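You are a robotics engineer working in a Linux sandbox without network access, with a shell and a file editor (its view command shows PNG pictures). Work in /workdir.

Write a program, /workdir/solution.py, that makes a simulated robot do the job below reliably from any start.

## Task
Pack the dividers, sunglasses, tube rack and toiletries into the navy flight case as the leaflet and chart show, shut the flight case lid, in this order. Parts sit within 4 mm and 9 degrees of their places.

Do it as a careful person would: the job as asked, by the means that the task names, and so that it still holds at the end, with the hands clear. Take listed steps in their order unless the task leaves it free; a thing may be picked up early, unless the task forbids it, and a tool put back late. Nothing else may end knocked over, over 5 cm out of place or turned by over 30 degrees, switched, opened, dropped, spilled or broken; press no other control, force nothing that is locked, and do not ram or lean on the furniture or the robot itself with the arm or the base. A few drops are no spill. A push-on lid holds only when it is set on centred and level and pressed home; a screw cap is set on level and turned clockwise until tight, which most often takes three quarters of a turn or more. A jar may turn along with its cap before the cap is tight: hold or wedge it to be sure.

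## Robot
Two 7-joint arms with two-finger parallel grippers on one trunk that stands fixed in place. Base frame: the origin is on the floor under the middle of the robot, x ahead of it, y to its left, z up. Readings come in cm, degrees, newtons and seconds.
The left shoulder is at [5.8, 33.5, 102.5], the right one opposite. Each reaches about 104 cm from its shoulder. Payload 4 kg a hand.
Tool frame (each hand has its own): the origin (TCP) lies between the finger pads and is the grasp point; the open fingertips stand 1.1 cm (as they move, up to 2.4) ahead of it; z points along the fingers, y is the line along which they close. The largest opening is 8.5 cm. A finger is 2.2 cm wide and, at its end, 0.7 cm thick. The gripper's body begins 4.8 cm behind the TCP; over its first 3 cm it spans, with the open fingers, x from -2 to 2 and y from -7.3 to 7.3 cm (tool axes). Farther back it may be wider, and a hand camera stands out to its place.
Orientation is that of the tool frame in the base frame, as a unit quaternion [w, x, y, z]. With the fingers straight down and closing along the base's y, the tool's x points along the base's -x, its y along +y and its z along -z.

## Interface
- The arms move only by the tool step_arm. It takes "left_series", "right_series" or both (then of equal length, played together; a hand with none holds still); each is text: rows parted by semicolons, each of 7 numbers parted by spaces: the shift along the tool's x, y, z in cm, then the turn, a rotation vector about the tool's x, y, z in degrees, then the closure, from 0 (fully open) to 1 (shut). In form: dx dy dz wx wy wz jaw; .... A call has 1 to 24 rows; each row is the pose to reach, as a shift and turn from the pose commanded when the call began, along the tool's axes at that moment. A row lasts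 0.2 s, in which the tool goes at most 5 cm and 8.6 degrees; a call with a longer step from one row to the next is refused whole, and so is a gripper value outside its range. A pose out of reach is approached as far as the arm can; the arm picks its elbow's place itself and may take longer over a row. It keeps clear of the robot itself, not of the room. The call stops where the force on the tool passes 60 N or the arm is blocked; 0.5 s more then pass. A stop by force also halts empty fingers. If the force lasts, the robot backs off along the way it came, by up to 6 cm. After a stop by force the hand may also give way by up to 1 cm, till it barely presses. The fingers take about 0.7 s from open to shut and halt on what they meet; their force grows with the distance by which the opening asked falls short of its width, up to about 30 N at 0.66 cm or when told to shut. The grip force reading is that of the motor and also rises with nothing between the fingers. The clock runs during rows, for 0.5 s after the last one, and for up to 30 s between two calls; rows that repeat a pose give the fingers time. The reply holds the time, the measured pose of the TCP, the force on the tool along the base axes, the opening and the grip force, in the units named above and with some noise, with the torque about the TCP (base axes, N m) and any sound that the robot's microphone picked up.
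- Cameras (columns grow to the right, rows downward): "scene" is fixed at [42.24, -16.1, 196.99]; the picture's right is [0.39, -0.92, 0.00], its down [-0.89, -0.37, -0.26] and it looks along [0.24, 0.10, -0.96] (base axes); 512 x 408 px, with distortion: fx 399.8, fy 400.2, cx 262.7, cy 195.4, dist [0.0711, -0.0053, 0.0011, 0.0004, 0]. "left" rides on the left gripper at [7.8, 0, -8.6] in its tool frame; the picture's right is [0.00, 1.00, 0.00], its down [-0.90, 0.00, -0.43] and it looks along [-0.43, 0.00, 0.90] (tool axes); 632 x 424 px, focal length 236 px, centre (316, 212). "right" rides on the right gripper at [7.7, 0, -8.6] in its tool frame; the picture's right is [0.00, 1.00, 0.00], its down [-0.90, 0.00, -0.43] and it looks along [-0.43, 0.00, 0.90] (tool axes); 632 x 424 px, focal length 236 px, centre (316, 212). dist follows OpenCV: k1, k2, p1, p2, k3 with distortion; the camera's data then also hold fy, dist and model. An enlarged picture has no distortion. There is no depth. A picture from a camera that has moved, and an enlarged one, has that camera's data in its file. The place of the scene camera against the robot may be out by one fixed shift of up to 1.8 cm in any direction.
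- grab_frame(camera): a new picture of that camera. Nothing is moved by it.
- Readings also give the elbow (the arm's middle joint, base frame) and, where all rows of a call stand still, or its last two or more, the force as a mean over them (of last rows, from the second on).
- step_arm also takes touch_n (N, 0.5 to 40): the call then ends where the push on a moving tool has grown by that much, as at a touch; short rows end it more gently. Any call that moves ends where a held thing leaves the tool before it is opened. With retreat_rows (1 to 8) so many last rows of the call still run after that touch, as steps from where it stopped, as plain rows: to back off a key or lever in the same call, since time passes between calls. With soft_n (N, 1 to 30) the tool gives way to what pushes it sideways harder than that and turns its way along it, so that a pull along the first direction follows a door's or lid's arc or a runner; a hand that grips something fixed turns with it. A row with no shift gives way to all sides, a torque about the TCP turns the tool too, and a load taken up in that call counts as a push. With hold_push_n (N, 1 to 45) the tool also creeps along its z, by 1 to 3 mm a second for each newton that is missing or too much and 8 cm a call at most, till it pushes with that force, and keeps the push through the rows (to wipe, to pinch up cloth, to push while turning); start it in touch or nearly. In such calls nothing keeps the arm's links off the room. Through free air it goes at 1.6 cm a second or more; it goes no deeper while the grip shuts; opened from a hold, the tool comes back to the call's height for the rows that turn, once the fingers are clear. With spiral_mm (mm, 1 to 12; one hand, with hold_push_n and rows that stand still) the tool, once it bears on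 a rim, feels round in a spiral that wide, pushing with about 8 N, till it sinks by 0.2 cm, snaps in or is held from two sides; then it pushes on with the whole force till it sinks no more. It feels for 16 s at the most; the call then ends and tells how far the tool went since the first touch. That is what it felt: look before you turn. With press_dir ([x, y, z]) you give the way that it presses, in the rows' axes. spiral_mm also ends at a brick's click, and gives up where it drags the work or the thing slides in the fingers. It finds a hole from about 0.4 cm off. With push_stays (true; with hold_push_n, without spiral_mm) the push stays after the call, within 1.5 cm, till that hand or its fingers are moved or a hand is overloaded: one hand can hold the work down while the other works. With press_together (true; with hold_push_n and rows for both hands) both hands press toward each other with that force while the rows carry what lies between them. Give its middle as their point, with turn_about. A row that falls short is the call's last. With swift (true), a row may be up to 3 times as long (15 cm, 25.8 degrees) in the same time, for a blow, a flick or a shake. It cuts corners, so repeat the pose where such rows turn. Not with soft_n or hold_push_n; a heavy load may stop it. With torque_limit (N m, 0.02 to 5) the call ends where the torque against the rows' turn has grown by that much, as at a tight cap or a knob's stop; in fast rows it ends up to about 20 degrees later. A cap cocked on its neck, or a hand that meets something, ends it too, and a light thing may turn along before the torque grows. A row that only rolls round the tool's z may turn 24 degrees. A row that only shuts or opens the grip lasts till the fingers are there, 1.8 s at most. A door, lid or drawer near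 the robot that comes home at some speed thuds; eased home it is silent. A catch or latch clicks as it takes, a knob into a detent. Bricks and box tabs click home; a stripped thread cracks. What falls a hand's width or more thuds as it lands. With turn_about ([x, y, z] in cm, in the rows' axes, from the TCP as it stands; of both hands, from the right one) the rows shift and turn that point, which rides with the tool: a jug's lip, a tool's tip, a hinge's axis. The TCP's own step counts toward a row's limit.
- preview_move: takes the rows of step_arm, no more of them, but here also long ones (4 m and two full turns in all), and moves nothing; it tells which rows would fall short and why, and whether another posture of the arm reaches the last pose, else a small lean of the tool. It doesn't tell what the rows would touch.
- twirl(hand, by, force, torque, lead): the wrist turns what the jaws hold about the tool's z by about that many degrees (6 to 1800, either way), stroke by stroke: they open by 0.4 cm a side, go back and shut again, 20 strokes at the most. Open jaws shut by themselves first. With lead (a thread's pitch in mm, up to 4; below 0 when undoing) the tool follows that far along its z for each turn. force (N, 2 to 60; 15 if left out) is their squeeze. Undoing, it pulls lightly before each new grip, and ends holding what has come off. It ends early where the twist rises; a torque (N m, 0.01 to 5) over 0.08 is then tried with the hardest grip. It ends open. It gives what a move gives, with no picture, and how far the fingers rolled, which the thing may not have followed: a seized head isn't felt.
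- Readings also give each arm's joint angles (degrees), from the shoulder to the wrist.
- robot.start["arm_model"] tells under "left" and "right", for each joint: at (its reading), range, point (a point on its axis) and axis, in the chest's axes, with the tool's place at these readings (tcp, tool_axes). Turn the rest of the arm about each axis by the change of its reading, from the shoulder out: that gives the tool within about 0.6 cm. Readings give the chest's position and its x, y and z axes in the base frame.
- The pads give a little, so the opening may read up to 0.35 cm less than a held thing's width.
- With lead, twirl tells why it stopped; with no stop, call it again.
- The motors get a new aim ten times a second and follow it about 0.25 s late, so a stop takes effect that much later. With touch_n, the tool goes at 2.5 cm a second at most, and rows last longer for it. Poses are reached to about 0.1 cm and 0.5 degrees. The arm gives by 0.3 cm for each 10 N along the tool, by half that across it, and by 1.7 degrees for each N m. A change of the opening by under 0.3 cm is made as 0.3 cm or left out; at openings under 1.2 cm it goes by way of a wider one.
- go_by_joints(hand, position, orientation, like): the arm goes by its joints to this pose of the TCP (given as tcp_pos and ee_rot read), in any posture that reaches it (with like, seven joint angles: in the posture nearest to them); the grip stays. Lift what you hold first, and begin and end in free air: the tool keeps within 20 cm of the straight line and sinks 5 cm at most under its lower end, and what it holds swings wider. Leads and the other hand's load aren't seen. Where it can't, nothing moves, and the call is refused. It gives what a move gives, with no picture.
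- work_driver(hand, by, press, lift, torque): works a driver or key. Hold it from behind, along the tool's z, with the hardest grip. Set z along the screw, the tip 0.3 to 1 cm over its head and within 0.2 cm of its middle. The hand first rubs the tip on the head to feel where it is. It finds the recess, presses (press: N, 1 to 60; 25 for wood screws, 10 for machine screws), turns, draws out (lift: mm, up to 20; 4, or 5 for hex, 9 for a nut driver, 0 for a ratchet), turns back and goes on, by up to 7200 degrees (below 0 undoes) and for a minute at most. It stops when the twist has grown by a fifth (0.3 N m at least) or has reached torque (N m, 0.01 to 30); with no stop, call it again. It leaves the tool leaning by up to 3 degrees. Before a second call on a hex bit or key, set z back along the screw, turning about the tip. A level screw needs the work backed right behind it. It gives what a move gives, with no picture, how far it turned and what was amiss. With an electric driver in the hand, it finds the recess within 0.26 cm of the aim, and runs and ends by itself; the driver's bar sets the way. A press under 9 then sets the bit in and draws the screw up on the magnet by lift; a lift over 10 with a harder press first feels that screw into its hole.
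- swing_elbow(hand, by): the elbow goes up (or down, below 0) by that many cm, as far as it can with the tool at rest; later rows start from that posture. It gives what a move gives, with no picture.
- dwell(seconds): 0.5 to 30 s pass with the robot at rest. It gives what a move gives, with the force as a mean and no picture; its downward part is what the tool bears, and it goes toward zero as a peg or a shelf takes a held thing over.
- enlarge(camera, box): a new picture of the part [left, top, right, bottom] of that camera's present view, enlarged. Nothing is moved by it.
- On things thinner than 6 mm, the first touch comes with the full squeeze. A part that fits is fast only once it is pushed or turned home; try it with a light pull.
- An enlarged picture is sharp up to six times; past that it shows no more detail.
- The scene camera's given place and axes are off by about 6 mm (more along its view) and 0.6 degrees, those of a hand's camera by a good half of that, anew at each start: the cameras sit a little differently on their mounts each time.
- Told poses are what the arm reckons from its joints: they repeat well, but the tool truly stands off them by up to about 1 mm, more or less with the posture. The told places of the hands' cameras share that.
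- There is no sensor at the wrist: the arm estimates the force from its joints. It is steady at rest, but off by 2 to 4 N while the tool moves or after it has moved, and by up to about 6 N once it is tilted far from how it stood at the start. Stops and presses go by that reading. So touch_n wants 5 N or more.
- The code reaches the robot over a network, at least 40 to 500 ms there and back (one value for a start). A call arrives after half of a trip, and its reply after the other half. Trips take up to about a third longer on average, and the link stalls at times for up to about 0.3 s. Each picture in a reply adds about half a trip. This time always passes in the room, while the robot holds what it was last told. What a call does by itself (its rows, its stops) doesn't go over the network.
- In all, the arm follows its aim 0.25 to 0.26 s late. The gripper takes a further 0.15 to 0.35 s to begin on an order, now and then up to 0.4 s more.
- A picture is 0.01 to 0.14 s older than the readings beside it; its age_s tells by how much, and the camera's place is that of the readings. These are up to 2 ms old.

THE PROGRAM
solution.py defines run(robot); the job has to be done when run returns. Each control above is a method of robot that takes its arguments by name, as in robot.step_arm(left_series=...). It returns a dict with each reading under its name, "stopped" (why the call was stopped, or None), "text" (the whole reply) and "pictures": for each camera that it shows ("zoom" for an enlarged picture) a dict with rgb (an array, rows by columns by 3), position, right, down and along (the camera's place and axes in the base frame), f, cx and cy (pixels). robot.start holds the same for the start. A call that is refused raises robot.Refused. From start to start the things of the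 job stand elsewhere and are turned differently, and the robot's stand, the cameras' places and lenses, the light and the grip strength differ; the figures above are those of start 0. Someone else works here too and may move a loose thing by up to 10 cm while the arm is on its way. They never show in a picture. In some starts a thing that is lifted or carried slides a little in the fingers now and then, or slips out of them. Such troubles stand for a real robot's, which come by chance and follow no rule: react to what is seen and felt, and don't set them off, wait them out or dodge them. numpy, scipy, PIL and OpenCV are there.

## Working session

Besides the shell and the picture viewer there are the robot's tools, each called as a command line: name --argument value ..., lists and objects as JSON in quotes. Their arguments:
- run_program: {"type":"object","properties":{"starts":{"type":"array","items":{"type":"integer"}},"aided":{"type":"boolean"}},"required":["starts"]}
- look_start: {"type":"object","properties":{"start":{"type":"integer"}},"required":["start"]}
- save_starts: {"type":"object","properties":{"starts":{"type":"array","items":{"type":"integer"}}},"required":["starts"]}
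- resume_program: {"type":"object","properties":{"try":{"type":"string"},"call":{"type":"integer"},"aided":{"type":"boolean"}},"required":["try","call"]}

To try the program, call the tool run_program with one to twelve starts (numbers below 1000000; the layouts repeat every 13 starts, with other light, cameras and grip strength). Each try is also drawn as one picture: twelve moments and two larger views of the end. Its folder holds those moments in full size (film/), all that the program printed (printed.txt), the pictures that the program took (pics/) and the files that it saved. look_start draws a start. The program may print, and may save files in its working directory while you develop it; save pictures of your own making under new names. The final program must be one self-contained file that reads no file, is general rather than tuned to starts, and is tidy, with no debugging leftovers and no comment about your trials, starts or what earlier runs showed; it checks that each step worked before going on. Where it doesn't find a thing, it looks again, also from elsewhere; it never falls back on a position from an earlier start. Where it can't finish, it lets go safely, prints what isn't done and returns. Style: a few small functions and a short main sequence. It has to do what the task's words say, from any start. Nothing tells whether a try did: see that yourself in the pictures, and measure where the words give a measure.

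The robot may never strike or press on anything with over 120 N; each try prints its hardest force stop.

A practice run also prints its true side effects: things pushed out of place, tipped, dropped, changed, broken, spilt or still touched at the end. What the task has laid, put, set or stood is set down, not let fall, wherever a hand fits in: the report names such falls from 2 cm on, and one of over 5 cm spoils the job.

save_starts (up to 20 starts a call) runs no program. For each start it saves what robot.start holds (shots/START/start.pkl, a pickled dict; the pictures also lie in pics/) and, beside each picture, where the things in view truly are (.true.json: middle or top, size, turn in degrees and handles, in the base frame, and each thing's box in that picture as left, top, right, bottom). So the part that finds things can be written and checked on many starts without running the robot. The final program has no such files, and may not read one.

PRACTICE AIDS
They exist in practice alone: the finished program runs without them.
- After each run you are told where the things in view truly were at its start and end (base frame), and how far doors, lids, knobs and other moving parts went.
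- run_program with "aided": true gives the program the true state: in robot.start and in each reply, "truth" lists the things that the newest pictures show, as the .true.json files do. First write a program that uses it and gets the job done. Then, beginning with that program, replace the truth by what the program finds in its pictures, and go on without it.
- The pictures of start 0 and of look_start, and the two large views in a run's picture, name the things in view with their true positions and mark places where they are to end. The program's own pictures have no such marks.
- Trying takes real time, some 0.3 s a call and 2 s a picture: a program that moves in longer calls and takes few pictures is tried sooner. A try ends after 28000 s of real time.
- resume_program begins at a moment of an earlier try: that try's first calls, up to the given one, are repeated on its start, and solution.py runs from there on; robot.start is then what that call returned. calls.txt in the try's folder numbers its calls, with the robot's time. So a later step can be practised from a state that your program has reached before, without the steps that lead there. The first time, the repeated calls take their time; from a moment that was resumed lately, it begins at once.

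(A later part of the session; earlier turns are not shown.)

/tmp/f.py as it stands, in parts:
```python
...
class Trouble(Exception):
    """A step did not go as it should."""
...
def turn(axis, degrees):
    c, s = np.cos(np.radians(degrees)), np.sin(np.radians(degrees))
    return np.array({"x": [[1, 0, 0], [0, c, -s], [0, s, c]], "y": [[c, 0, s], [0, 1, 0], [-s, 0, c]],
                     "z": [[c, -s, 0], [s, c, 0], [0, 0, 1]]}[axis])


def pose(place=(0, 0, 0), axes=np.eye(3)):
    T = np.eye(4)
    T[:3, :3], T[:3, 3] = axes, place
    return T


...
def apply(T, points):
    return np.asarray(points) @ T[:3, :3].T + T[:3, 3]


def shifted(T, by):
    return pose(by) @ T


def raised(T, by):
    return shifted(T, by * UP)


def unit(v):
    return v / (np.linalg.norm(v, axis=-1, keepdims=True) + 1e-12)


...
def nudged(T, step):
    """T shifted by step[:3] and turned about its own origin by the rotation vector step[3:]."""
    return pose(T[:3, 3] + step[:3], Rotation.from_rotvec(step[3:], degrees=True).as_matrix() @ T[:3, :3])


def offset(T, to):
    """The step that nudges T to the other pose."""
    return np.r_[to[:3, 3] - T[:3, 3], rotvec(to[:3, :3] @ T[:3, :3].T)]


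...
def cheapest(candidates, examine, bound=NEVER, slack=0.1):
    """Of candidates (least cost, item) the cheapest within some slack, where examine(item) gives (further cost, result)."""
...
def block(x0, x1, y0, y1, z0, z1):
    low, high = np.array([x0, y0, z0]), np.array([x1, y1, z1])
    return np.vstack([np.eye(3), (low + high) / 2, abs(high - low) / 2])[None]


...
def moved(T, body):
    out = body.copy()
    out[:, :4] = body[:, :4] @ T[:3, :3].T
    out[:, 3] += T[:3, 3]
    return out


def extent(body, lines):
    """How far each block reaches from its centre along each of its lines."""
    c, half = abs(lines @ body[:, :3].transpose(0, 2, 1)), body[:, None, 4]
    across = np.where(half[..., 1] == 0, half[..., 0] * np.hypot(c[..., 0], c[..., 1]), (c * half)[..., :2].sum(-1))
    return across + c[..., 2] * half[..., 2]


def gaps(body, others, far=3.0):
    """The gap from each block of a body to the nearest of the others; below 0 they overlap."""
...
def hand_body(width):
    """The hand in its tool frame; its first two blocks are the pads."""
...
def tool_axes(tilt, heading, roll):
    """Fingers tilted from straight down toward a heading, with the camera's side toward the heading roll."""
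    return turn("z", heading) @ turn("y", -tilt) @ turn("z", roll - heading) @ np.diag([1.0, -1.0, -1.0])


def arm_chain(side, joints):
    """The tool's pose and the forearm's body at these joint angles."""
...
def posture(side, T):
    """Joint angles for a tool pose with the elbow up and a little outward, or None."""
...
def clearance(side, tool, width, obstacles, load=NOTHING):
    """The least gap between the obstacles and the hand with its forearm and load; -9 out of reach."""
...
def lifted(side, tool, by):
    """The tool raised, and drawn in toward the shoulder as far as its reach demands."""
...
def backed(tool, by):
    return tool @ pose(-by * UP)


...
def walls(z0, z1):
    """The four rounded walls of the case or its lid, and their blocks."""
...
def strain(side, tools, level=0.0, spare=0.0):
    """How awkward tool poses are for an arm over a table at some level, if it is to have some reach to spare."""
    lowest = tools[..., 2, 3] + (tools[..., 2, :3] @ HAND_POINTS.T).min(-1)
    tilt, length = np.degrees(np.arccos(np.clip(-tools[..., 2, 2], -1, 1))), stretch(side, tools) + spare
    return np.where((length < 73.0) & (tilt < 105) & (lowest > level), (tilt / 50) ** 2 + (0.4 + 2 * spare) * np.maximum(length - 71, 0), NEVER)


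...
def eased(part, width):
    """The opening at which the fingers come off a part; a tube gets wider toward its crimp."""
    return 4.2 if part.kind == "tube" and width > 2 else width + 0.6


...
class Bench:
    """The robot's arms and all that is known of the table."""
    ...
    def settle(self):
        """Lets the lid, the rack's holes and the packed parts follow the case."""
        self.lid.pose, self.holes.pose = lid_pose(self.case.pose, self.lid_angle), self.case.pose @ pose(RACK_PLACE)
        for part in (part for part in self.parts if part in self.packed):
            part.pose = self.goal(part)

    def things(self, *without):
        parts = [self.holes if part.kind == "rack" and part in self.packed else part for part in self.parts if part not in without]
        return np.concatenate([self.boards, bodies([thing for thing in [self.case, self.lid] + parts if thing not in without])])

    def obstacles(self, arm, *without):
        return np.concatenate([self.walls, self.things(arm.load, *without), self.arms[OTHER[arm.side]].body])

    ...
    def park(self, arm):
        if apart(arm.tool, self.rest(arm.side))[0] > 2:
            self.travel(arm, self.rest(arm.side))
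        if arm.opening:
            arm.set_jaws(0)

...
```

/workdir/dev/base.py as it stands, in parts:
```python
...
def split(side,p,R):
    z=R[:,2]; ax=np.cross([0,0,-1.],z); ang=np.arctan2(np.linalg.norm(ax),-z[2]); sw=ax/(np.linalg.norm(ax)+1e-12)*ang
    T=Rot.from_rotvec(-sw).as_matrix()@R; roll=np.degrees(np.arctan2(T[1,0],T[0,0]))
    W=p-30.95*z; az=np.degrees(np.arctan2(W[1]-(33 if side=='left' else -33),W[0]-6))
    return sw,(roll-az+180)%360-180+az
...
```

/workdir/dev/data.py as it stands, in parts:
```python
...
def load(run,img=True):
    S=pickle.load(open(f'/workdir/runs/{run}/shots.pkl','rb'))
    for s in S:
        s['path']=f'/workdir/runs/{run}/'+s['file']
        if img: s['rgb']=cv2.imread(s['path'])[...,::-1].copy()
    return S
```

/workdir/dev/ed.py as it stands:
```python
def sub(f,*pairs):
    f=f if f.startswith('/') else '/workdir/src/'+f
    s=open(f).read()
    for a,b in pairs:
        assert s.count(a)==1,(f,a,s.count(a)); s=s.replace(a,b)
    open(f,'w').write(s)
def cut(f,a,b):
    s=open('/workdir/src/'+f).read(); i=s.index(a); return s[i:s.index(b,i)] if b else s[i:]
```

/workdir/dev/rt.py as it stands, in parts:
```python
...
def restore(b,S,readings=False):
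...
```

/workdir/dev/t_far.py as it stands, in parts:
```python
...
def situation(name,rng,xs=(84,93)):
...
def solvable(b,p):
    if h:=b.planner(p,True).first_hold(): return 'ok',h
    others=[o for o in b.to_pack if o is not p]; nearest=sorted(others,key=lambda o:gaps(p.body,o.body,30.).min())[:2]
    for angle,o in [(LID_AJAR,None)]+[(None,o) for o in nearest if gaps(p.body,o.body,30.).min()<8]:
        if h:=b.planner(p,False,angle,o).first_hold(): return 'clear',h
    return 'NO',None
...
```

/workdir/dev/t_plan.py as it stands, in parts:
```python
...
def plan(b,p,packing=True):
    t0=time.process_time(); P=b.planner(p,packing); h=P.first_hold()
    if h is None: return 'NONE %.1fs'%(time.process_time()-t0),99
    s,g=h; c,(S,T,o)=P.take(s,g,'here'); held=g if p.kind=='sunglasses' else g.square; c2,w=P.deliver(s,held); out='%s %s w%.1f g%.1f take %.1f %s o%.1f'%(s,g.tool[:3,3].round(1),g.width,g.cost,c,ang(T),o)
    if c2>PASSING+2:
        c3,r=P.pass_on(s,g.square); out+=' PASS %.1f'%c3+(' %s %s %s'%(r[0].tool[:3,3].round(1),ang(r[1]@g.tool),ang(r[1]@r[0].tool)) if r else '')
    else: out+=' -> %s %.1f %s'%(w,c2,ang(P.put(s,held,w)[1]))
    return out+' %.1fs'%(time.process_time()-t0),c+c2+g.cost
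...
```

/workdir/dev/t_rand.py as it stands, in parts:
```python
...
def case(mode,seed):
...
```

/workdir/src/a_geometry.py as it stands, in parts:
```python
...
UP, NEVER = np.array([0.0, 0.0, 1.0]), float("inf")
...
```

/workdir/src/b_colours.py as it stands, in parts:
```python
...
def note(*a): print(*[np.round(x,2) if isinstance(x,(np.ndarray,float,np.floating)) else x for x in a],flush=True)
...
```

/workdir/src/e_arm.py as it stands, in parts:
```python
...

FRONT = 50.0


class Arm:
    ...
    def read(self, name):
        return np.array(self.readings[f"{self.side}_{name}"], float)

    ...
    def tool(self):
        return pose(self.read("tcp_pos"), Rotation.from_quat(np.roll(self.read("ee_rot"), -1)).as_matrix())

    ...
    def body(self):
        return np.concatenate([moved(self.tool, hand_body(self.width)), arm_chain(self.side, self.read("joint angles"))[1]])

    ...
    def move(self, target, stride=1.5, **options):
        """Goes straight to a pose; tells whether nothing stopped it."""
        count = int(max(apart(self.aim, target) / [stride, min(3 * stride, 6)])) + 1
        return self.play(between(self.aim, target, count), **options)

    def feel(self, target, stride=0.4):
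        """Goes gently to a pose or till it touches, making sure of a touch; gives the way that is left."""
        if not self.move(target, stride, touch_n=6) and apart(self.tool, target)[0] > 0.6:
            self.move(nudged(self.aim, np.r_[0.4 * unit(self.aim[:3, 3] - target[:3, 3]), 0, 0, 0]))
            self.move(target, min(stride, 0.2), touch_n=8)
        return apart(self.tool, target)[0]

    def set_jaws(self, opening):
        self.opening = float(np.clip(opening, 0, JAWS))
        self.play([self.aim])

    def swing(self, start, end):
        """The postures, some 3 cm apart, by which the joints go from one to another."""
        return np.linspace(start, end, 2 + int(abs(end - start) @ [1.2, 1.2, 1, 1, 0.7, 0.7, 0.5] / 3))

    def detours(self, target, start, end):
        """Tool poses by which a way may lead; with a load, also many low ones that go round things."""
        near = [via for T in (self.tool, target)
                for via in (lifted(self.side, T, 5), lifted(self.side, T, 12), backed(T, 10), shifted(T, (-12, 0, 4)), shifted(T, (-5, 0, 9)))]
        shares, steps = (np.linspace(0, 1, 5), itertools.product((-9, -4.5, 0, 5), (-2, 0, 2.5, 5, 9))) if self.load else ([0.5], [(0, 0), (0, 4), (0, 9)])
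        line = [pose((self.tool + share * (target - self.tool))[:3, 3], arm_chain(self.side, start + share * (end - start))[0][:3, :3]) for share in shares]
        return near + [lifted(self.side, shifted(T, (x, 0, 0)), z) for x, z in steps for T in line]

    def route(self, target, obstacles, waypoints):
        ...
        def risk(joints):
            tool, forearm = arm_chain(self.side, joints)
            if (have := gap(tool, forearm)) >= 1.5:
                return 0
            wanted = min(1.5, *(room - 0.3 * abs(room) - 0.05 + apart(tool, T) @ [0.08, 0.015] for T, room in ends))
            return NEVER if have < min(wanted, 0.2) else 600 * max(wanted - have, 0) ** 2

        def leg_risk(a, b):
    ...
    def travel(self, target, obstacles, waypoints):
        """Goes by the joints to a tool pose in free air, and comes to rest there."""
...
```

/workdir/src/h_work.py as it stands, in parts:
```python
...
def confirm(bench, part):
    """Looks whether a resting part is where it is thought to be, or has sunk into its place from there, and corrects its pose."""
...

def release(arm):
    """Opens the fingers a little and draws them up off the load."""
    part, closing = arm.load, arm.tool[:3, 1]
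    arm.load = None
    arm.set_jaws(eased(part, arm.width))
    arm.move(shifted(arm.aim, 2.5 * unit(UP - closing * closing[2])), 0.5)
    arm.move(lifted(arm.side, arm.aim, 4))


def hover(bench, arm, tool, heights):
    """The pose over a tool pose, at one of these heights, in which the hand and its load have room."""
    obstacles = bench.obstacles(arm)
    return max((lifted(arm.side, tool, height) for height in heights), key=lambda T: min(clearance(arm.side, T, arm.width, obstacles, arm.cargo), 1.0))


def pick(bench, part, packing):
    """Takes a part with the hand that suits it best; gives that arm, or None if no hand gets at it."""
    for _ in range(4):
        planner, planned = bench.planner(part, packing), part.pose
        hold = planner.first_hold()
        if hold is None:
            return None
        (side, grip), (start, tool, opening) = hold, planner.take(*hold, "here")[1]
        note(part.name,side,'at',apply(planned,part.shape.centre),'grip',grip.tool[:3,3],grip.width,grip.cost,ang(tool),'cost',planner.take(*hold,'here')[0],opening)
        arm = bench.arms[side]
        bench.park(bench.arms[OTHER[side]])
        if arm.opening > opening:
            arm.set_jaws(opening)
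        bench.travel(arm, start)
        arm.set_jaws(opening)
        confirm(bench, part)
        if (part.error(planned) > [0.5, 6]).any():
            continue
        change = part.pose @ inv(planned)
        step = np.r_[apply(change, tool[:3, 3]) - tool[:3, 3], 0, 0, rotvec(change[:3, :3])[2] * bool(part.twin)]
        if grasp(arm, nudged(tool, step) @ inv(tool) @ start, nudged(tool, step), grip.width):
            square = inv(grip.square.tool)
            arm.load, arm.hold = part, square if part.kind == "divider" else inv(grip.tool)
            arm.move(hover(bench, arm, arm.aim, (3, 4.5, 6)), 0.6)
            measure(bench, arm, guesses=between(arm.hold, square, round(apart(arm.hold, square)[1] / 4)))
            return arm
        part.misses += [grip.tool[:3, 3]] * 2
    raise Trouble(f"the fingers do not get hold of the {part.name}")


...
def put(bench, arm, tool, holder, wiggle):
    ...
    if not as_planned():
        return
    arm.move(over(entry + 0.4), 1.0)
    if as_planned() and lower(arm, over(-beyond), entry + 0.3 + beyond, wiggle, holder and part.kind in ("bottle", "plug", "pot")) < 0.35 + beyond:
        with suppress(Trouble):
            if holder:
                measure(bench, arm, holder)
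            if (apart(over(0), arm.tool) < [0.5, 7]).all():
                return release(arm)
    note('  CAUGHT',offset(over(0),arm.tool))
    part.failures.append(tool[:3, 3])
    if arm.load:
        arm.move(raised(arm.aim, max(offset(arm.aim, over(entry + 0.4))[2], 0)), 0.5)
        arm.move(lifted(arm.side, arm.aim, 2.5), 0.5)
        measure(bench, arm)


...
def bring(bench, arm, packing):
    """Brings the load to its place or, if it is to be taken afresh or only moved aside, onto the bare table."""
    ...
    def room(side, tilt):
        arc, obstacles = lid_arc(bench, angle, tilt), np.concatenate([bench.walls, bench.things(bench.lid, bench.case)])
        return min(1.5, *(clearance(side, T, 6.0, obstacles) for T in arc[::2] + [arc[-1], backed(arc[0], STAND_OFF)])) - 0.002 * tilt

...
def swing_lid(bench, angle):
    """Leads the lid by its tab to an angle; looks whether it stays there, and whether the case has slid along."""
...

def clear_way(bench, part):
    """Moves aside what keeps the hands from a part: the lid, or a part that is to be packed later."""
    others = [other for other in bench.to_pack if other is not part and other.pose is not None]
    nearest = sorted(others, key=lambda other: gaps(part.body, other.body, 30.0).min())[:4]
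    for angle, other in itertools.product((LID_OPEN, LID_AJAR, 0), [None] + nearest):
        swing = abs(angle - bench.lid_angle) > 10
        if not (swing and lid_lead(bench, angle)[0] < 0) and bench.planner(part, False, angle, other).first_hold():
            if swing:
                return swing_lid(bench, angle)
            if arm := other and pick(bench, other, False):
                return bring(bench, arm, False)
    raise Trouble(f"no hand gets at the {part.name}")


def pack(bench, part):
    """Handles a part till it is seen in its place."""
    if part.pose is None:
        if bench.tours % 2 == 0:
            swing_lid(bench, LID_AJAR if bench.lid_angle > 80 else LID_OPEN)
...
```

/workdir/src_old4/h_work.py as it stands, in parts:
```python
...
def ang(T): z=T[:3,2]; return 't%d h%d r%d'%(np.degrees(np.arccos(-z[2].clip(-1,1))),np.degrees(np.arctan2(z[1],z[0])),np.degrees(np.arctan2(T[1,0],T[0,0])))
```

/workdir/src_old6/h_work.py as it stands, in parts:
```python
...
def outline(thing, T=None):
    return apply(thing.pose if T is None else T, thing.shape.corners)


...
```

```bash
cd /workdir/dev; cat ed.py rt.py t_far.py t_route.py drv_full.py drv_drop.py build.py
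```

```text
def sub(f,*pairs):
    f=f if f.startswith('/') else '/workdir/src/'+f
    s=open(f).read()
    for a,b in pairs:
        assert s.count(a)==1,(f,a,s.count(a)); s=s.replace(a,b)
    open(f,'w').write(s)
def cut(f,a,b):
    s=open('/workdir/src/'+f).read(); i=s.index(a); return s[i:s.index(b,i)] if b else s[i:]
"""run-time helpers for development"""
import os,sys,pickle,time,traceback
os.environ['OMP_NUM_THREADS']=os.environ['OPENBLAS_NUM_THREADS']='1'
sys.path.insert(0,'/workdir/src')
import h_work
from h_work import *
cv2.setNumThreads(1)
np.set_printoptions(precision=2,suppress=True,linewidth=200)
def pack_views(views):
    return [dict(jpg=cv2.imencode('.jpg',v.rgb[...,::-1],[cv2.IMWRITE_JPEG_QUALITY,97,cv2.IMWRITE_JPEG_SAMPLING_FACTOR,cv2.IMWRITE_JPEG_SAMPLING_FACTOR_444])[1],f=v.f,middle=v.middle,stand=v.stand.pose,sid=id(v.stand),mount=v.mount.pose,side=v.mount.side,wood=v.mount.wood,hands=v.hands) for v in views]
N=[0]; B=[]
def state(b): return dict(case=b.case.pose,lid=b.lid_angle,poses=[p.pose for p in b.parts],packed=[b.parts.index(p) for p in b.packed],tours=b.tours,walls=b.walls,level=b.level,boards=b.boards,bare=b.bare,tumbled=[p.tumbled for p in b.parts],
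    arms={s:dict(mount=a.mount.pose,wood=getattr(a.mount,'wood',None),opening=a.opening,load=a.load and b.parts.index(a.load),hold=a.hold) for s,a in b.arms.items()},readings={k:v for k,v in b.arms['left'].readings.items() if k not in('pictures','arm_model')})
def floor(b):
    if b.level is None: return
    b.floor=Votes([], (44, -66, b.level + 0.2), (112, 66, b.level + 0.5), 0.4, NOTHING)
    if b.bare is not None and b.bare.shape[1]==3:
        m=np.zeros(b.floor.size[:2],np.uint8)
        for c,r in zip(b.floor.cells(b.bare),b.bare[:,2]): cv2.circle(m,(int(c[1]),int(c[0])),int(r/.4),1,-1)
        b.bare=m|cv2.dilate(b.floor.covered([p for p in b.to_pack if p.pose is not None and outline(p)[:,2].min()<b.level+.3]),np.ones((7,7)))
def restore(b,S,readings=False):
    b.case.pose,b.lid_angle,b.tours,b.walls,b.level,b.boards,b.bare=[S[k] for k in 'case lid tours walls level boards bare'.split()]
    for p,T in zip(b.parts,S['poses']): p.pose=T
    b.packed=[b.parts[i] for i in S['packed']]
    for p,t in zip(b.parts,S.get('tumbled',[])): p.tumbled=t
    floor(b)
    for s,a in b.arms.items():
        d=S['arms'][s]; a.mount.pose,a.mount.wood,a.opening,a.hold=d['mount'],d['wood'],d['opening'],d['hold']; a.load=None if d['load'] is None else b.parts[d['load']]
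        if readings: a.readings.update(S['readings']); a.aim=a.tool
    if b.case.pose is not None: b.lid.pose=lid_pose(b.case.pose,b.lid_angle); b.holes.pose=b.case.pose@pose(RACK_PLACE)
def debug(tag,things,views,others):
    N[0]+=1
    pickle.dump(dict(tag=tag,things=[(getattr(t,'name','lid' if tag=='lid' else 'case'),t.pose) for t in things],views=pack_views(views),others=others,state=state(B[-1])),open('d%03d.pkl'%N[0],'wb')); return '#%d@%d'%(N[0],B[-1].arms['left'].readings['time'])
init=Bench.__init__
def bench_init(b,robot):
    init(b,robot); B.append(b)
    for s,a in b.arms.items(): a.mount.side=s
Bench.__init__=bench_init
def number(): return int(os.getcwd().split('start')[-1].split('_')[0])
def preload(b,k):
    b.case.pose,ms,st,P,b.boards,b.walls,b.bare=pickle.load(open('/workdir/dev/cache/all%d.pkl'%k,'rb')); b.level=b.case.pose[2,3]; b.tours=1; b.settle()
    b.walls[0]=block(40,150,-99,99,0,b.level)[0]
    for p,T in zip(b.parts,P): p.pose=T
    floor(b)
    for s,(m,w) in pickle.load(open('/workdir/dev/cache/mounts%d.pkl'%k,'rb')).items(): b.arms[s].mount.wood=w; b.arms[s].mount.pose=m
def logged(f,robot):
    """runs f with the log in a file; prints the gist"""
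    HOOK['debug']=debug; t0=time.time()
    with open('log.txt','w') as o:
        old=sys.stdout; sys.stdout=o
        try: f(robot)
        except Exception: print('CRASH'); traceback.print_exc(file=o)
        sys.stdout=old
    L=open('log.txt').read().split('\n'); print(*[l for l in L if l.startswith(('Looking','Not done','All is','The case','CRASH'))],'caught',sum('CAUGHT' in l for l in L),'real %d cpu %d MB %d'%(time.time()-t0,time.process_time(),__import__('resource').getrusage(0).ru_maxrss//1024))
"""t_far.py n case... : share of far poses for which there is a plan"""
from t_route import *
CASES=dict(lensup=(5,-90,1),lensdown=(5,90,1),sunup=(5,0,1),sundown=(5,180,1),divflat=(2,90,1),divup=(2,0,1),pot=(16,90,-1),tin=(17,90,-1),bottle=(12,90,-1),drops=(14,90,-1),tube=(9,84,-1),plug=(15,90,-1),plugup=(15,0,-1),plugdown=(15,180,-1),potdown=(16,180,-1),tubeup=(9,0,-1),rack=(6,0,-1))
def situation(name,rng,xs=(84,93)):
    i,roll,s=CASES[name]
    while True:
        k=int(rng.integers(13)); b=Bench(R); preload(b,k); b.packed=b.parts[:i]; b.settle(); p=b.parts[i]
        T=pose(axes=turn('z',rng.uniform(0,360))@turn('x',roll))@pose(-p.shape.centre); low=apply(T,p.shape.corners)[:,2].min()
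        p.pose=shifted(T,(rng.uniform(*xs),b.case.pose[1,3]+s*rng.uniform(17,42),b.level-low))
        if abs(p.pose[1,3])<50 and gaps(p.body,np.concatenate([b.things(p),b.walls[1:]])).min()>0.8:
            for side in SIDES: place(b.arms[side],b.rest(side),0)
            return k,b,p
def solvable(b,p):
    if h:=b.planner(p,True).first_hold(): return 'ok',h
    others=[o for o in b.to_pack if o is not p]; nearest=sorted(others,key=lambda o:gaps(p.body,o.body,30.).min())[:2]
    for angle,o in [(LID_AJAR,None)]+[(None,o) for o in nearest if gaps(p.body,o.body,30.).min()<8]:
        if h:=b.planner(p,False,angle,o).first_hold(): return 'clear',h
    return 'NO',None
if __name__=='__main__':
  for name in sys.argv[2:]:
    rng=np.random.default_rng(1); res=[]; t0=time.process_time(); bad=[]
    for n in range(int(sys.argv[1])):
        k,b,p=situation(name,rng,eval(os.environ.get('X','(84,93)'))); r,h=solvable(b,p); res.append(r)
        if r=='NO': bad.append('%d:%.0f,%.0f,%.0f'%(n,*apply(p.pose,p.shape.centre)[:2],np.degrees(np.arctan2(p.pose[1,0],p.pose[0,0]))%180))
    print(name,{r:res.count(r) for r in ('ok','clear','NO')},'%.0fs'%(time.process_time()-t0),*bad,flush=True)
"""t_route.py make | run : carries of all layouts, and how high the loads go"""
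from rt import *
class R:
    start={**{s+'_tcp_pos':[46,32*v,102] for s,v in SIDES.items()},**{s+'_ee_rot':[0,0,1,0] for s in SIDES},'time':0}
def place(arm,T,width):
    arm.readings[arm.side+'_tcp_pos']=T[:3,3]; arm.readings[arm.side+'_ee_rot']=np.roll(Rotation.from_matrix(T[:3,:3]).as_quat(),1)
    arm.readings[arm.side+'_joint angles']=posture(arm.side,T); arm.readings[arm.side+'_width']=width; arm.aim=T
def make(k):
    b=Bench(R); preload(b,k); out=[]
    for i,p in enumerate(b.parts):
        P=b.planner(p,True); h=P.first_hold()
        if h:
            s,g=h; c,(S,T,o)=P.take(s,g,'here'); held=g if p.kind=='sunglasses' else g.square; c2,w=P.deliver(s,held)
            if w=='goal' and c2<=PASSING+2: out.append((k,i,s,T,inv(g.tool),g.width,P.put(s,held,w)[1]))
        b.packed.append(p); b.settle()
    return out
def setup(k,i,s,T,hold,width,put):
    b=Bench(R); preload(b,k); b.packed=b.parts[:i]; b.settle(); p=b.parts[i]; arm=b.arms[s]
    place(b.arms[OTHER[s]],b.rest(OTHER[s]),0); place(arm,T,width); arm.load,arm.hold=p,hold
    place(arm,hover(b,arm,T,(3,4.5,6)),width)
    if not os.environ.get('OLD'):
        P=b.planner(p,True); g=Grip(inv(hold),width); new=P.put(s,g,'goal')[1]; put=put if new is None else new
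    return b,arm,p,hover(b,arm,put,ENTRY[p.kind]+np.array([2.5,5,8]))
if __name__=='__main__':
  if sys.argv[1]=='make':
    pickle.dump([c for k in range(13) for c in make(k)],open('cache/carries.pkl','wb'))
  else:
    rows={}
    for c in pickle.load(open('cache/carries.pkl','rb'))[int(os.environ.get('A',0))::int(os.environ.get('S',1))]:
        b,arm,p,target=setup(*c); got=[]
        arm.travel=lambda *a,**k: got.append(arm.route(*a,**k)); t0=time.process_time()
        try: b.travel(arm,target)
        except Trouble as e: print(c[:3],p.name,e); continue
        t=time.process_time()-t0; r=got[0]
        tools=[arm_chain(arm.side,q)[0] for a,e in zip(r,r[1:]) for q in arm.swing(a,e)]
        low=np.array([outline(p,T@arm.hold)[:,2].min()-b.level for T in tools]); xs=[(T@arm.hold)[0,3] for T in tools]
        way=np.r_[0,np.linalg.norm(np.diff([T[:3,3] for T in tools],axis=0),axis=1)]
        obst=b.obstacles(arm); body=np.concatenate([hand_body(arm.width),arm.cargo]); g=min(gaps(moved(T,body),obst).min() for T in tools)
        legs=sum(1+int(abs(e-a).max()/60) for a,e in zip(r,r[1:]))
        row=[low[0],low[-1],low.max(),low@way/way.sum(),way.sum(),legs,min(xs),g,t]; rows.setdefault(p.kind,[]).append(row)
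        if sys.argv[2:] and p.kind in sys.argv[2:]: print(c[0],p.name,c[2],np.array(row))
    print('start end max mean way legs minx gap cpu')
    for k,v in rows.items(): print(k,len(v),np.mean(v,0),'max',np.max(v,0)[[2,3,8]],'min',np.min(v,0)[[6,7]])
import sys; sys.path.insert(0,'/workdir/dev')
import rt
def run(robot): rt.logged(rt.h_work.run,robot)
import sys; sys.path.insert(0,'/workdir/dev')
import rt, numpy as np
from rt import Arm, arm_chain, Rotation
CLEAN=(55,49,51)
def run(robot):
    n=rt.number(); rng=np.random.default_rng(n); todo=set() if n in CLEAN else set(rng.choice(18,2,replace=False).tolist()); travel=Arm.travel
    def dropping(arm,target,obstacles,waypoints):
        i=rt.B[-1].parts.index(arm.load) if arm.load else -1
        if i in todo:
            todo.discard(i); route=arm.route(target,obstacles,waypoints); u=rng.uniform(0,len(route)-1); k=int(u)
            for q in list(route[1:k+1])+[route[k]+(u-k)*(route[k+1]-route[k])]:
                T=arm_chain(arm.side,q)[0]
                try: arm.drive(T,"go_by_joints",hand=arm.side,position=T[:3,3].tolist(),orientation=np.roll(Rotation.from_matrix(T[:3,:3]).as_quat(),1).tolist(),like=q.tolist())
                except robot.Refused: pass
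            print('DROP',arm.load.name,arm.tool[:3,3].round(1)); arm.set_jaws(arm.width+2.5); arm.set_jaws(0)
        travel(arm,target,obstacles,waypoints)
    Arm.travel=dropping
    rt.logged(rt.h_work.run,robot)
"""joins the sources into the self-contained program"""
import re,pickle,sys,ast,numpy as np
def source(name): return open('/workdir/src/%s.py'%name).read()
def colours():
    names=re.search(r"COLOURS=(\[.*\])",source('b_colours')).group(1); names=eval(names)
    rows=sorted(pickle.load(open('/workdir/dev/colours.pkl','rb')),key=lambda r:names.index(r[0]))
    out=['# ---------------------------------------------------------------- colours','',
         "# Each colour against the table top, as a cloud in shades(): its weight, its mean, and the lower",
         "# triangle of the Cholesky factor of its covariance.",'PALETTE = [']
    for name,share,mean,cov in rows:
        L=np.linalg.cholesky(cov)[np.tril_indices(3)]
        out.append('    ("%s", %g, (%s), (%s)),'%(name,round(share,3),', '.join('%.3f'%v for v in mean),', '.join('%.4f'%v for v in L)))
    assert list(dict.fromkeys(r[0] for r in rows))==names
    return '\n'.join(out+[']','COLOURS = list(dict.fromkeys(name for name, *_ in PALETTE))',''])
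def strip(text):
    keep=[]
    for line in text.split('\n'):
        s=line.strip()
        if re.match(r'from [a-h]_\w+ import \*',s) or s.startswith(('note(','DEBUG(','before=','if colour_odds() is None')): continue
        keep.append(line)
    return '\n'.join(keep).strip('\n')+'\n'
parts=[strip(source('a_geometry')),colours()]+[strip(source(n)) for n in 'b_shapes c_vision d_parts e_arm f_plan g_bench h_work'.split()]
text='\n\n'.join(parts)
old='''    for name, share, mean, cov in colour_odds():
        off = grid - mean
        odds[COLOURS.index(name)] += share * (1 + (off @ np.linalg.inv(cov) * off).sum(1) / 8) ** -5.5 / np.sqrt(np.linalg.det(cov))
'''
new='''    for name, share, mean, (a, b, c, d, e, f) in PALETTE:
        off = np.linalg.solve([[a, 0, 0], [b, c, 0], [d, e, f]], (grid - mean).T)
        odds[COLOURS.index(name)] += share * (1 + (off ** 2).sum(0) / 8) ** -5.5 / (a * c * f)
'''
assert text.count(old)==1; text=text.replace(old,new)
RENAMES=[("    seen = fit(things, views, free | springs(part, part.play","    fit(things, views, free | springs(part, part.play"),
         ("for margin, shape, T in sorted(found","for _, shape, T in sorted(found")]
for a,b in RENAMES:
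    assert text.count(a)==1,a; text=text.replace(a,b)
assert not re.search(r'\bnote\(|DEBUG|HOOK|\bang\(|pickle|open\(|colour_odds',text)
ast.parse(text); open(sys.argv[1] if sys.argv[1:] else '/workdir/final.py','w').write(text); print(len(text.split('\n')),'lines')
```

```bash
cd /workdir/dev; export OMP_NUM_THREADS=1 OPENBLAS_NUM_THREADS=1; grep -n "sun cream" -A14 ../runs/032_start114/log.txt | head -40 | cut -c1-220
cat > t_x.py <<'E'
from t_route import *
S=pickle.load(open('../runs/032_start114/d055.pkl','rb'))['state']
b=Bench(R); restore(b,S,True)
for s,a in b.arms.items(): print(s,a.load and a.load.name,a.tool[:3,3],a.width,ang(a.tool))
arm=[a for a in b.arms.values() if a.load][0]; p=arm.load; T0=arm.tool; arm.load=None; b.packed.append(p); b.settle()
w=round(eased(p,arm.width),1); obst=b.obstacles(arm)
closing=T0[:3,1]; T1=shifted(T0,2.5*unit(UP-closing*closing[2]))
print('at place',clearance(arm.side,T0,w,obst),'2.5',clearance(arm.side,T1,w,obst))
for h in (1,2,3,4,6,8,10):
    T=lifted(arm.side,T1,h); g=gaps(moved(T,hand_body(w)),obst); print(h,clearance(arm.side,T,w,obst),g.argmin(),T[:3,3])
E
timeout 200 python t_x.py
```

```text
91:sun cream right at [ 68.49 -42.24  78.16] grip [0.65 0.   8.5 ] 1.2 0.0 t24 h26 r-154 cost 0.64 3.5
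92-  confirm 0.61 [0.15 0.82] #50@638
93-  gripped 1.32 of 1.2 21.9 [-0.9  0.7 -0.6]
94-  measure [0.6] hold [-0.04 -0.16  0.04  1.08 -0.73 -0.08] #51@648
95-  put t24 h92 r-89 ease 0.0 gap 1.34 reach 71.13
96-   holder 0.81 77.39 [ 0.22  0.06 -0.05 -0.09] 
97-  measure [0.49 0.8 ] hold [ 0.12  0.13  0.49 -0.88  0.37  1.36] #52@660
98-  measure [0.47 0.79] hold [-0.01  0.02  0.04 -0.23 -0.01 -0.25] #53@662
99-  down [0.01 0.01 0.08] [0.3 0.  0.2]
100-  measure [0.42 0.8 ] hold [-0.01 -0.03 -0.04  0.06 -0.27 -0.18] #54@668
101-  confirm 0.49 [0.13 0.41] #55@673
102-  is off by 0.07 0.52
103-night cream right at [ 55.91 -32.24  77.84] grip [1.27 0.   7.39] 1.2 0.0 t54 h52 r-127 cost 1.21 4.7
104-Looking again: the right arm finds no clear way.
105-Looking again: the right arm finds no clear way.
left None [ 45.98  32.05 102.03] 0.0 t54 h-50 r-50
right None [74.66 -6.12 89.66] 1.7 t24 h89 r-89Traceback (most recent call last):
  File "/workdir/dev/t_x.py", line 5, in <module>
    arm=[a for a in b.arms.values() if a.load][0]; p=arm.load; T0=arm.tool; arm.load=None; b.packed.append(p); b.settle()
        ~~~~~~~~~~~~~~~~~~~~~~~~~~~~~~~~~~~~~~^^^
IndexError: list index out of range
```

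```bash
cd /workdir/dev; export OMP_NUM_THREADS=1 OPENBLAS_NUM_THREADS=1
cat > t_x.py <<'E'
from t_route import *
S=pickle.load(open('../runs/032_start114/d055.pkl','rb'))['state']
b=Bench(R); restore(b,S,True)
arm=b.arms['right']; b.packed.append(b.parts[7]); b.settle()
w=arm.width; obst=b.obstacles(arm); T0=arm.tool
print('case',b.case.pose[:3,3],np.degrees(np.arctan2(b.case.pose[1,0],b.case.pose[0,0])),b.lid_angle)
for h in (-6.5,-4,-3,-2,-1,0,2,4,6):
    T=raised(T0,h); g=gaps(moved(T,hand_body(w)),obst); print(h,clearance(arm.side,T,w,obst),g.argmin(),T[:3,3],gaps(obst,moved(T,hand_body(w))).argmin(),len(obst))
print(b.lid.body[:,3],b.lid.body[:,4])
E
timeout 200 python t_x.py; grep -n "def lid_shape" -A16 ../src/b_shapes.py
```

```text
case [67.92 -0.07 73.79] 0.10479251961202384 99.78431090486265
-6.5 -0.24852370535533463 0 [74.66 -6.12 83.16] 66 109
-4 0.10086014457058368 0 [74.66 -6.12 85.66] 67 109
-3 0.8837564926641475 0 [74.66 -6.12 86.66] 67 109
-2 1.5060597585962456 10 [74.66 -6.12 87.66] 21 109
-1 0.6194328458422882 10 [74.66 -6.12 88.66] 21 109
0 -0.26719406691166925 10 [74.66 -6.12 89.66] 21 109
2 0.08589333434379132 10 [74.66 -6.12 91.66] 21 109
4 1.1568355783164987 10 [74.66 -6.12 93.66] 21 109
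6 -9.0 10 [74.66 -6.12 95.66] 21 109
[[ 82.79  13.23  86.87]
 [ 81.22  -0.05  77.6 ]
 [ 82.84 -13.33  86.86]
 [ 84.41  -0.05  96.13]
 [ 85.99  -0.04  86.32]
 [ 81.9   -0.05  97.65]] [[ 9.6   0.2   3.48]
 [ 0.2  13.5   3.48]
 [ 9.6   0.2   3.48]
 [ 0.2  13.5   3.48]
 [ 9.6  13.5   0.3 ]
 [ 0.88  2.15  0.25]]
122:def lid_shape():
123-    """Its origin is the middle of its rim, with the case's axes when shut."""
124-    pieces, body = walls(0, 6.95)
125-    pieces += [(None, brick(-9.4, 9.4, -13.3, 13.3, 6.6, 6.9)), ("tan", brick(-11.35, -9.6, -2.15, 2.15, 0.5, 1.0, 0.1))]
126-    body += [block(-9.6, 9.6, -13.5, 13.5, 6.4, 7.0), block(-11.35, -9.6, -2.15, 2.15, 0.5, 1.0)]
127-    return Shape(pieces, body, [("lining", oblong(-9.1, 9.1, -12.74, 12.74, 6.5), -UP)], 0.6)
128-
129-
130-def lid_pose(case, angle):
131-    return case @ HINGE @ pose(axes=turn("y", angle)) @ pose([-HINGE[0, 3], 0, 0])
132-
133-
134-def open_case_shape():
135-    """The case with its open lid, roughly."""
136-    halves = [(np.eye(4), (0, RIM), (FLOOR, RIM)), (lid_pose(np.eye(4), LID_OPEN), (0, 7), (0, 6.5))]
137-    return Shape([piece for T, outer, inner in halves for piece in (("navy", apply(T, brick(-9.6, 9.6, -13.5, 13.5, *outer))),
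138-                                                                    ("lining", apply(T, brick(-8.8, 8.8, -12.7, 12.7, *inner))))], [NOTHING], step=5)
```

```bash
cd /workdir/dev; export OMP_NUM_THREADS=1 OPENBLAS_NUM_THREADS=1
cat > t_x.py <<'E'
from t_route import *
S=pickle.load(open('../runs/032_start114/d055.pkl','rb'))['state']
b=Bench(R); restore(b,S,True)
arm=b.arms['right']; b.packed.append(b.parts[7]); b.settle()
w=arm.width; obst=b.obstacles(arm); T0=arm.tool
print(obst[21],len(b.walls),len(b.boards),len(b.case.body))
q0=arm.read('joint angles'); print(q0,posture('right',T0))
body=hand_body(w)
def gap(q):
    tool,fore=arm_chain('right',q); g=gaps(np.concatenate([moved(tool,body),fore]),obst); return g.min(),g.argmin()
for v in ((-12,0,4),(-5,0,9),(-4,0,0),(0,-4,0),(0,4,0),(0,0,-2),(-8,0,0)):
    q=posture('right',shifted(T0,v))
    print(v,None if q is None else np.array([gap(j) for j in arm.swing(q0,q)]).T)
E
timeout 200 python t_x.py
```

```text
[[-0.17  0.   -0.99]
 [-0.    1.    0.  ]
 [ 0.99  0.   -0.17]
 [84.41 -0.05 96.13]
 [ 0.2  13.5   3.48]] 3 2 13
[   6.5   68.4  -27.3   25.3    1.7   81.4 -105. ] [   6.54   67.65  -26.51   25.99    0.91   81.47 -104.97]
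(-12, 0, 4) [[ 0.03 -0.04 -0.1   0.14  0.38  0.64  0.9   1.17  1.45  1.74  2.06  2.4   2.74  3.    3.    3.    3.    3.    3.    3.    3.    3.    3.    3.    3.    3.    3.    3.    3.    3.    3.    3.
   3.    3.    3.  ]
 [10.   10.   10.   10.   10.   10.   10.   10.   10.   10.   10.   10.   10.    0.    0.    0.    0.    0.    0.    0.    0.    0.    0.    0.    0.    0.    0.    0.    0.    0.    0.    0.
   0.    0.    0.  ]]
(-5, 0, 9) [[ 0.03 -0.24  0.09  0.65  1.37  2.09  2.82  3.    3.    3.    3.    3.    3.    3.  ]
 [10.   10.   10.   10.   10.   10.   10.    0.    0.    0.    0.    0.    0.    0.  ]]
(-4, 0, 0) [[ 0.03  0.08  0.14  0.2   0.32  0.55  0.8   1.05  1.31  1.58  1.86  2.14  2.44  2.74  3.    3.    3.  ]
 [10.   10.   10.   10.   10.   10.   10.   10.   10.   10.   10.   10.   10.   10.    0.    0.    0.  ]]
(0, -4, 0) [[ 0.03 -0.03 -0.09 -0.15 -0.19 -0.53 -0.44]
 [10.   10.   10.   10.   10.   10.   10.  ]]
(0, 4, 0) [[ 0.03 -0.02 -0.08 -0.12 -0.17 -0.2  -0.24 -0.27]
 [10.   10.   10.   10.   10.   10.   10.   10.  ]]
(0, 0, -2) [[ 0.03  0.52  1.01  1.51]
 [10.   10.   10.   10.  ]]
(-8, 0, 0) [[ 0.03  0.08  0.14  0.21  0.34  0.58  0.83  1.09  1.36  1.64  1.93  2.22  2.53  2.84  3.    3.    3.    3.    3.    3.    3.    3.    3.    3.    3.    3.    3.  ]
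 [10.   10.   10.   10.   10.   10.   10.   10.   10.   10.   10.   10.   10.   10.    0.    0.    0.    0.    0.    0.    0.    0.    0.    0.    0.    0.    0.  ]]
```

```bash
cd /workdir/dev; export OMP_NUM_THREADS=1 OPENBLAS_NUM_THREADS=1; cp -r ../src ../src_old11
cat > t_x.py <<'E'
from ed import *
sub('e_arm.py',
("""        near = [via for T in (self.tool, target)
                for via in (lifted(self.side, T, 5), lifted(self.side, T, 12), backed(T, 10), shifted(T, (-12, 0, 4)), shifted(T, (-5, 0, 9)))]
""","""        near = [via for T in (self.tool, target)
                for via in (lifted(self.side, T, 5), lifted(self.side, T, 12), backed(T, 10), *(shifted(T, by) for by in ESCAPES))]
"""),
("FRONT = 50.0\n","FRONT, ESCAPES = 50.0, [(-12, 0, 4), (-5, 0, 9), (-4, 0, 0), (0, 4, 0), (0, -4, 0)]\n"),
("            return NEVER if have < min(wanted, 0.2) else 600 * max(wanted - have, 0) ** 2\n",
 "            return NEVER if have < min(wanted - 0.5, 0.2) else 600 * max(wanted - have, 0) ** 2 + 3000 * (have < min(wanted, 0.2))\n"))
old=cut('h_work.py','def release(arm)','def pick(')
new='''def hover(bench, arm, tool, heights):
    """The pose over a tool pose, at one of these heights, in which the hand and its load have room."""
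    obstacles = bench.obstacles(arm)
    return max((lifted(arm.side, tool, height) for height in heights), key=lambda T: min(clearance(arm.side, T, arm.width, obstacles, arm.cargo), 1.0))


def release(bench, arm):
    """Opens the fingers a little and draws them up off the load."""
    part, closing = arm.load, arm.tool[:3, 1]
    arm.load = None
    arm.set_jaws(eased(part, arm.width))
    arm.move(shifted(arm.aim, 2.5 * unit(UP - closing * closing[2])), 0.5)
    arm.move(hover(bench, arm, arm.aim, (4, 3, 2, 1)))


'''
sub('h_work.py',(old,new),("return release(arm)","return release(bench, arm)"),("        release(arm)\n","        release(bench, arm)\n"))
E
python t_x.py; grep -n "class Votes" -A62 ../src/c_vision.py; grep -n "def outline" -A6 ../src/*.py; grep -n "def find_tray" -A40 ../src/c_vision.py;  grep -n "LID_AJAR" ../src/b_shapes.py
```

```text
181:class Votes:
182-    """For each cell of a box of space, how much of each colour the views show in line with it."""
183-
184-    def __init__(self, views, low, high, step, others):
185-        self.low, self.step = np.array(low, float), step
186-        self.size = np.ceil((high - self.low) / step).astype(int)
187-        layer = self.low + step * np.indices((*self.size[:2], 1)).reshape(3, -1).T
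188-        depths, table = [view.open_depths(others) for view in views], colour_table()[0]
189-        self.shares = np.zeros((len(COLOURS), self.size[2], len(layer)), np.uint8)
190-        for z in range(self.size[2]):
191-            sums, count = np.zeros((len(layer), len(COLOURS)), np.float32), np.full((len(layer), 1), 0.7)
192-            for view, clear in zip(views, depths):
193-                pixels, depth = view.project(layer + z * step * UP)
194-                i = np.flatnonzero(view.holds(pixels) & (depth > 2))
195-                i = i[depth[i] < clear[tuple(pixels[i].astype(int).T // 4)] + step]
196-                sums[i] += table[view.bins(view.rgb[tuple(pixels[i].astype(int).T[::-1])])]
197-                count[i] += 1
198-            self.shares[:, z] = (100 * sums / count).T
199-
200-    def floor(self, *colours):
201-        """Which cells of the lowest layer mostly show these colours."""
202-        return np.uint8(self.shares[[COLOURS.index(colour) for colour in colours], 0].sum(0).reshape(self.size[:2]) > 45)
203-
204-    def places(self, cells):
205-        return self.low[:2] + self.step * np.reshape(cells, (-1, 2))
206-
207-    def cells(self, points):
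208-        return np.clip(np.rint((points[:, :2] - self.low[:2]) / self.step), 0, self.size[:2] - 1).astype(np.int32)
209-
210-    def covered(self, things):
211-        """Which cells of a layer lie under these things."""
212-        mask = np.zeros(self.size[:2], np.uint8)
213-        for thing in things:
214-            cv2.fillConvexPoly(mask, cv2.convexHull(self.cells(outline(thing))[:, ::-1].copy()), 1)
215-        return mask
216-
217-    def matches(self, shape, stances):
218-        """Each stance (a pose at x = y = 0) moved to the cells where it fits best, as (score, pose), best first."""
219-        inside, around = shape.probes
220-        area, pad = self.size[0] * self.size[1], int(2 * shape.radius / self.step + 4) * self.size[1]
221-        shares = {colour: np.pad(self.shares[colour], ((0, 0), (pad, pad))).astype(np.int16) for colour in inside}
222-        anything = sum(shares.values()) ** 2 // 100
223-        shares = {colour: share ** 2 // 100 + anything for colour, share in shares.items()}
224-
225-        def mean(volume, points):
226-            x, y, z = np.rint((points - self.low * UP) / self.step).astype(int).T
227-            keep = (z >= 0) & (z < self.size[2])
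228-            total = np.zeros(area, np.int16)
229-            for start, level in zip(pad + x[keep] * self.size[1] + y[keep], z[keep]):
230-                total += volume[level, start:start + area]
231-            return total.astype(np.float32) / max(keep.sum(), 1)
232-
233-        found = []
234-        for stance in stances:
235-            means = [mean(shares[colour], apply(stance, points)) for colour, points in inside.items()]
236-            score = (np.sqrt(means[0] * means[-1]) / 2 - mean(anything, apply(stance, around))).reshape(self.size[:2]) / 100
237-            for _ in range(7):
238-                x, y = np.unravel_index(score.argmax(), score.shape)
239-                found.append((score[x, y], shifted(stance, [*(self.low[:2] + self.step * np.array([x, y])), 0])))
240-                near = int(2.5 / self.step)
241-                score[max(x - near, 0):x + near + 1, max(y - near, 0):y + near + 1] = -1
242-        return sorted(found, key=lambda match: -match[0])
243-
../src/c_vision.py:35:def outline(thing, T=None):
../src/c_vision.py-36-    return apply(thing.pose if T is None else T, thing.shape.corners)
../src/c_vision.py-37-
../src/c_vision.py-38-
../src/c_vision.py-39-class View:
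../src/c_vision.py-40-    """A picture, with the tool's pose (stand) and the camera's mount that it was taken from."""
../src/c_vision.py-41-
269:def find_tray(votes):
270-    """The low brown tray, as a block."""
271-    brown = cv2.morphologyEx(votes.floor("tray"), cv2.MORPH_OPEN, np.ones((7, 7)))
272-    patches = cv2.findContours(cv2.morphologyEx(brown, cv2.MORPH_CLOSE, np.ones((35, 35))), cv2.RETR_EXTERNAL, cv2.CHAIN_APPROX_NONE)[0]
273-    if not patches:
274-        return NOTHING
275-    (x, y), sides, yaw = cv2.minAreaRect(np.float32(votes.places(max(patches, key=cv2.contourArea)[..., ::-1])))
276-    a, b = np.array(sides) / 2 + 0.3
277-    return moved(pose((x, y, votes.low[2]), turn("z", yaw)), block(-a, a, -b, b, -1, 0.45))
105:HINGE, LID_OPEN, LID_AJAR = pose([9.8, 0, RIM]), 100.0, 54.0
```

```bash
cd /workdir/dev; export OMP_NUM_THREADS=1 OPENBLAS_NUM_THREADS=1
cat > t_x.py <<'E'
from ed import *
sub('h_work.py',('''def clear_way(bench, part):
    """Moves aside what keeps the hands from a part: the lid, or a part that is to be packed later."""
''','''def slides(bench, part):
    """(cost, shift) by which a part can slide over the table; the cost is how far off and how hemmed in it lies then."""
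    others, out = np.concatenate([bench.walls[1:], bench.things(part)]), []
    least = min(gaps(part.body, others).min(), 0.8) - 0.1
    for heading in range(0, 360, 20):
        for length in range(1, 15):
            by = turn("z", heading) @ [length, 0, 0]
            x, y, _ = apply(part.pose, part.shape.centre) + by
            if (gap := gaps(moved(pose(by), part.body), others, 4.0).min()) < least:
                break
            out += [(0.5 * (max(abs(x - 66) - 10, 0) + max(abs(y) - 40, 0)) - gap + 0.1 * length, by)] * (length % 3 == 2 < length)
    return out


def plan_push(bench, part):
    """(arm, tool pose at the start, shift) for the best push that the shut fingers can give to a part on the table, or None."""
    hand, middle, hands = hand_body(0.0), apply(part.pose, part.shape.centre), []
    for side, tilt, heading, roll in itertools.product(SIDES, (15, 25, 35, 45, 55), range(-60, 61, 20), range(0, 360, 90)):
        tool = pose(middle, tool_axes(tilt, heading, heading + roll))
        pads = moved(tool, hand[:2])
        tool = backed(tool, (bench.level + 0.3 - (pads[:, 3, 2] - extent(pads, UP[None, None])[:, 0]).min()) / -tool[2, 2])
        hands.append((side, tool))

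    def examine(item):
        side, tool, by = item
        start = next(T for back in np.arange(1, 30, 0.5) if gaps(moved(T := shifted(tool, -back * unit(by)), hand), part.body).min() > 0.6)
        obstacles = np.concatenate([bench.obstacles(bench.arms[side], part), block(0, 1, 0, 1, 0, 1)])[1:]
        gap = 1.0
        for T in (start, shifted(start, by), shifted(start, by / 2), lifted(side, start, 5), lifted(side, shifted(start, by), 5)):
            if (gap := min(gap, clearance(side, T, 0, obstacles))) < 0.3:
                return NEVER, None
        return 2 * (1 - gap) + gaps(moved(start, hand[:2]), part.body).min() - 0.6, (bench.arms[side], start, by)

    return cheapest([(cost + 0.5 * strain(side, shifted(tool, -2 * unit(by)), bench.level), (side, tool, by))
                     for cost, by in slides(bench, part) for side, tool in hands], examine, NEVER, 0.5)[1]


def push(bench, part, arm, start, by):
    """Slides a part over the table with the shut fingers."""
    note('push',part.name,arm.side,start[:3,3],ang(start),by)
    bench.park(bench.arms[OTHER[arm.side]])
    arm.set_jaws(0)
    bench.travel(arm, hover(bench, arm, start, (5, 7, 3)))
    confirm(bench, part)
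    if arm.feel(start) < 0.6:
        part.pose = None
        arm.move(shifted(start, by), 0.4, touch_n=10)
        note('  pushed',offset(start,arm.tool)[:3],arm.read('wrist_force'))
        arm.move(nudged(arm.aim, np.r_[UP - 0.7 * unit(by), 0, 0, 0]), 0.4)
    arm.move(hover(bench, arm, arm.aim, (5, 7, 3)))
    raise Trouble(f"the {part.name} had to be pushed within reach")


def clear_way(bench, part):
    """Moves aside what keeps the hands from a part: the lid, a part that is to be packed later or, failing that, the part itself."""
'''),
('''                return bring(bench, arm, False)
    raise Trouble(f"no hand gets at the {part.name}")
''','''                return bring(bench, arm, False)
    if outline(part)[:, 2].min() < bench.level + 0.5:
        if plan := plan_push(bench, part):
            return push(bench, part, *plan)
        if bench.lid_angle > 90:
            return swing_lid(bench, LID_AJAR)
    raise Trouble(f"no hand gets at the {part.name}")
'''))
E
python t_x.py
cat > t_push.py <<'E'
from t_far import *
for name in sys.argv[2:]:
    rng=np.random.default_rng(1); t0=time.process_time()
    for n in range(int(sys.argv[1])):
        k,b,p=situation(name,rng,eval(os.environ.get('X','(84,93)'))); out=[]
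        if os.environ.get('ONLY') and str(n) not in os.environ['ONLY'].split(','): continue
        at=apply(p.pose,p.shape.centre)[:2]
        for _ in range(4):
            r,h=solvable(b,p)
            if r!='NO': break
            t=time.process_time(); plan=plan_push(b,p); t=time.process_time()-t
            if plan: out.append('%s %s %s %.0fs'%(plan[0].side[0],ang(plan[1]),plan[2][:2].round(),t)); p.pose=shifted(p.pose,plan[2])
            elif b.lid_angle>90: b.lid_angle=LID_AJAR; b.settle(); out.append('ajar %.0fs'%t)
            else: break
        if out: print(name,n,at.round(),r,*out,sep=' | ',flush=True)
E
timeout 560 python t_push.py 12 pot lensup
```

```text
pot | 0 | [ 85. -36.] | ok | r t35 h-39 r50 [-10.  -4.] 2s
pot | 3 | [ 87. -32.] | ok | r t25 h0 r0 [-11.   0.] 2s
pot | 4 | [ 85. -12.] | ok | r t25 h20 r20 [-8.  7.] 1s
pot | 6 | [ 93. -36.] | ok | r t45 h-20 r-20 [-14.   0.] 1s
pot | 7 | [ 89. -24.] | ok | r t35 h20 r19 [-13.  -5.] 1s
pot | 8 | [ 89. -15.] | ok | r t35 h20 r19 [-14.   0.] 1s
pot | 9 | [ 91. -17.] | ok | r t45 h40 r130 [-13.   5.] 1s
pot | 10 | [ 89. -28.] | ok | r t45 h40 r-50 [-13.   5.] 1s
pot | 11 | [ 90. -28.] | ok | r t35 h20 r19 [-14.   0.] 1s
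lensup | 3 | [91. 27.] | NO | l t35 h0 r0 [-5.  0.] 1s | l t25 h-59 r30 [5. 2.] 3s | l t35 h-20 r70 [ -7. -12.] 0s | ajar 24s
lensup | 5 | [90. 33.] | NO | l t25 h0 r0 [-1. -5.] 0s | l t35 h0 r90 [-3. -4.] 0s | l t25 h-20 r-20 [ 1. -5.] 6s | l t45 h-40 r140 [-4. -3.] 2s
lensup | 7 | [91. 42.] | ok | l t35 h0 r0 [-6. -5.] 0s
lensup | 9 | [92. 42.] | NO | l t35 h0 r90 [-1. -5.] 0s | l t25 h0 r90 [ 1. -5.] 0s | l t25 h0 r90 [ 1. -5.] 1s | l t45 h-40 r50 [-1. -5.] 3s
```

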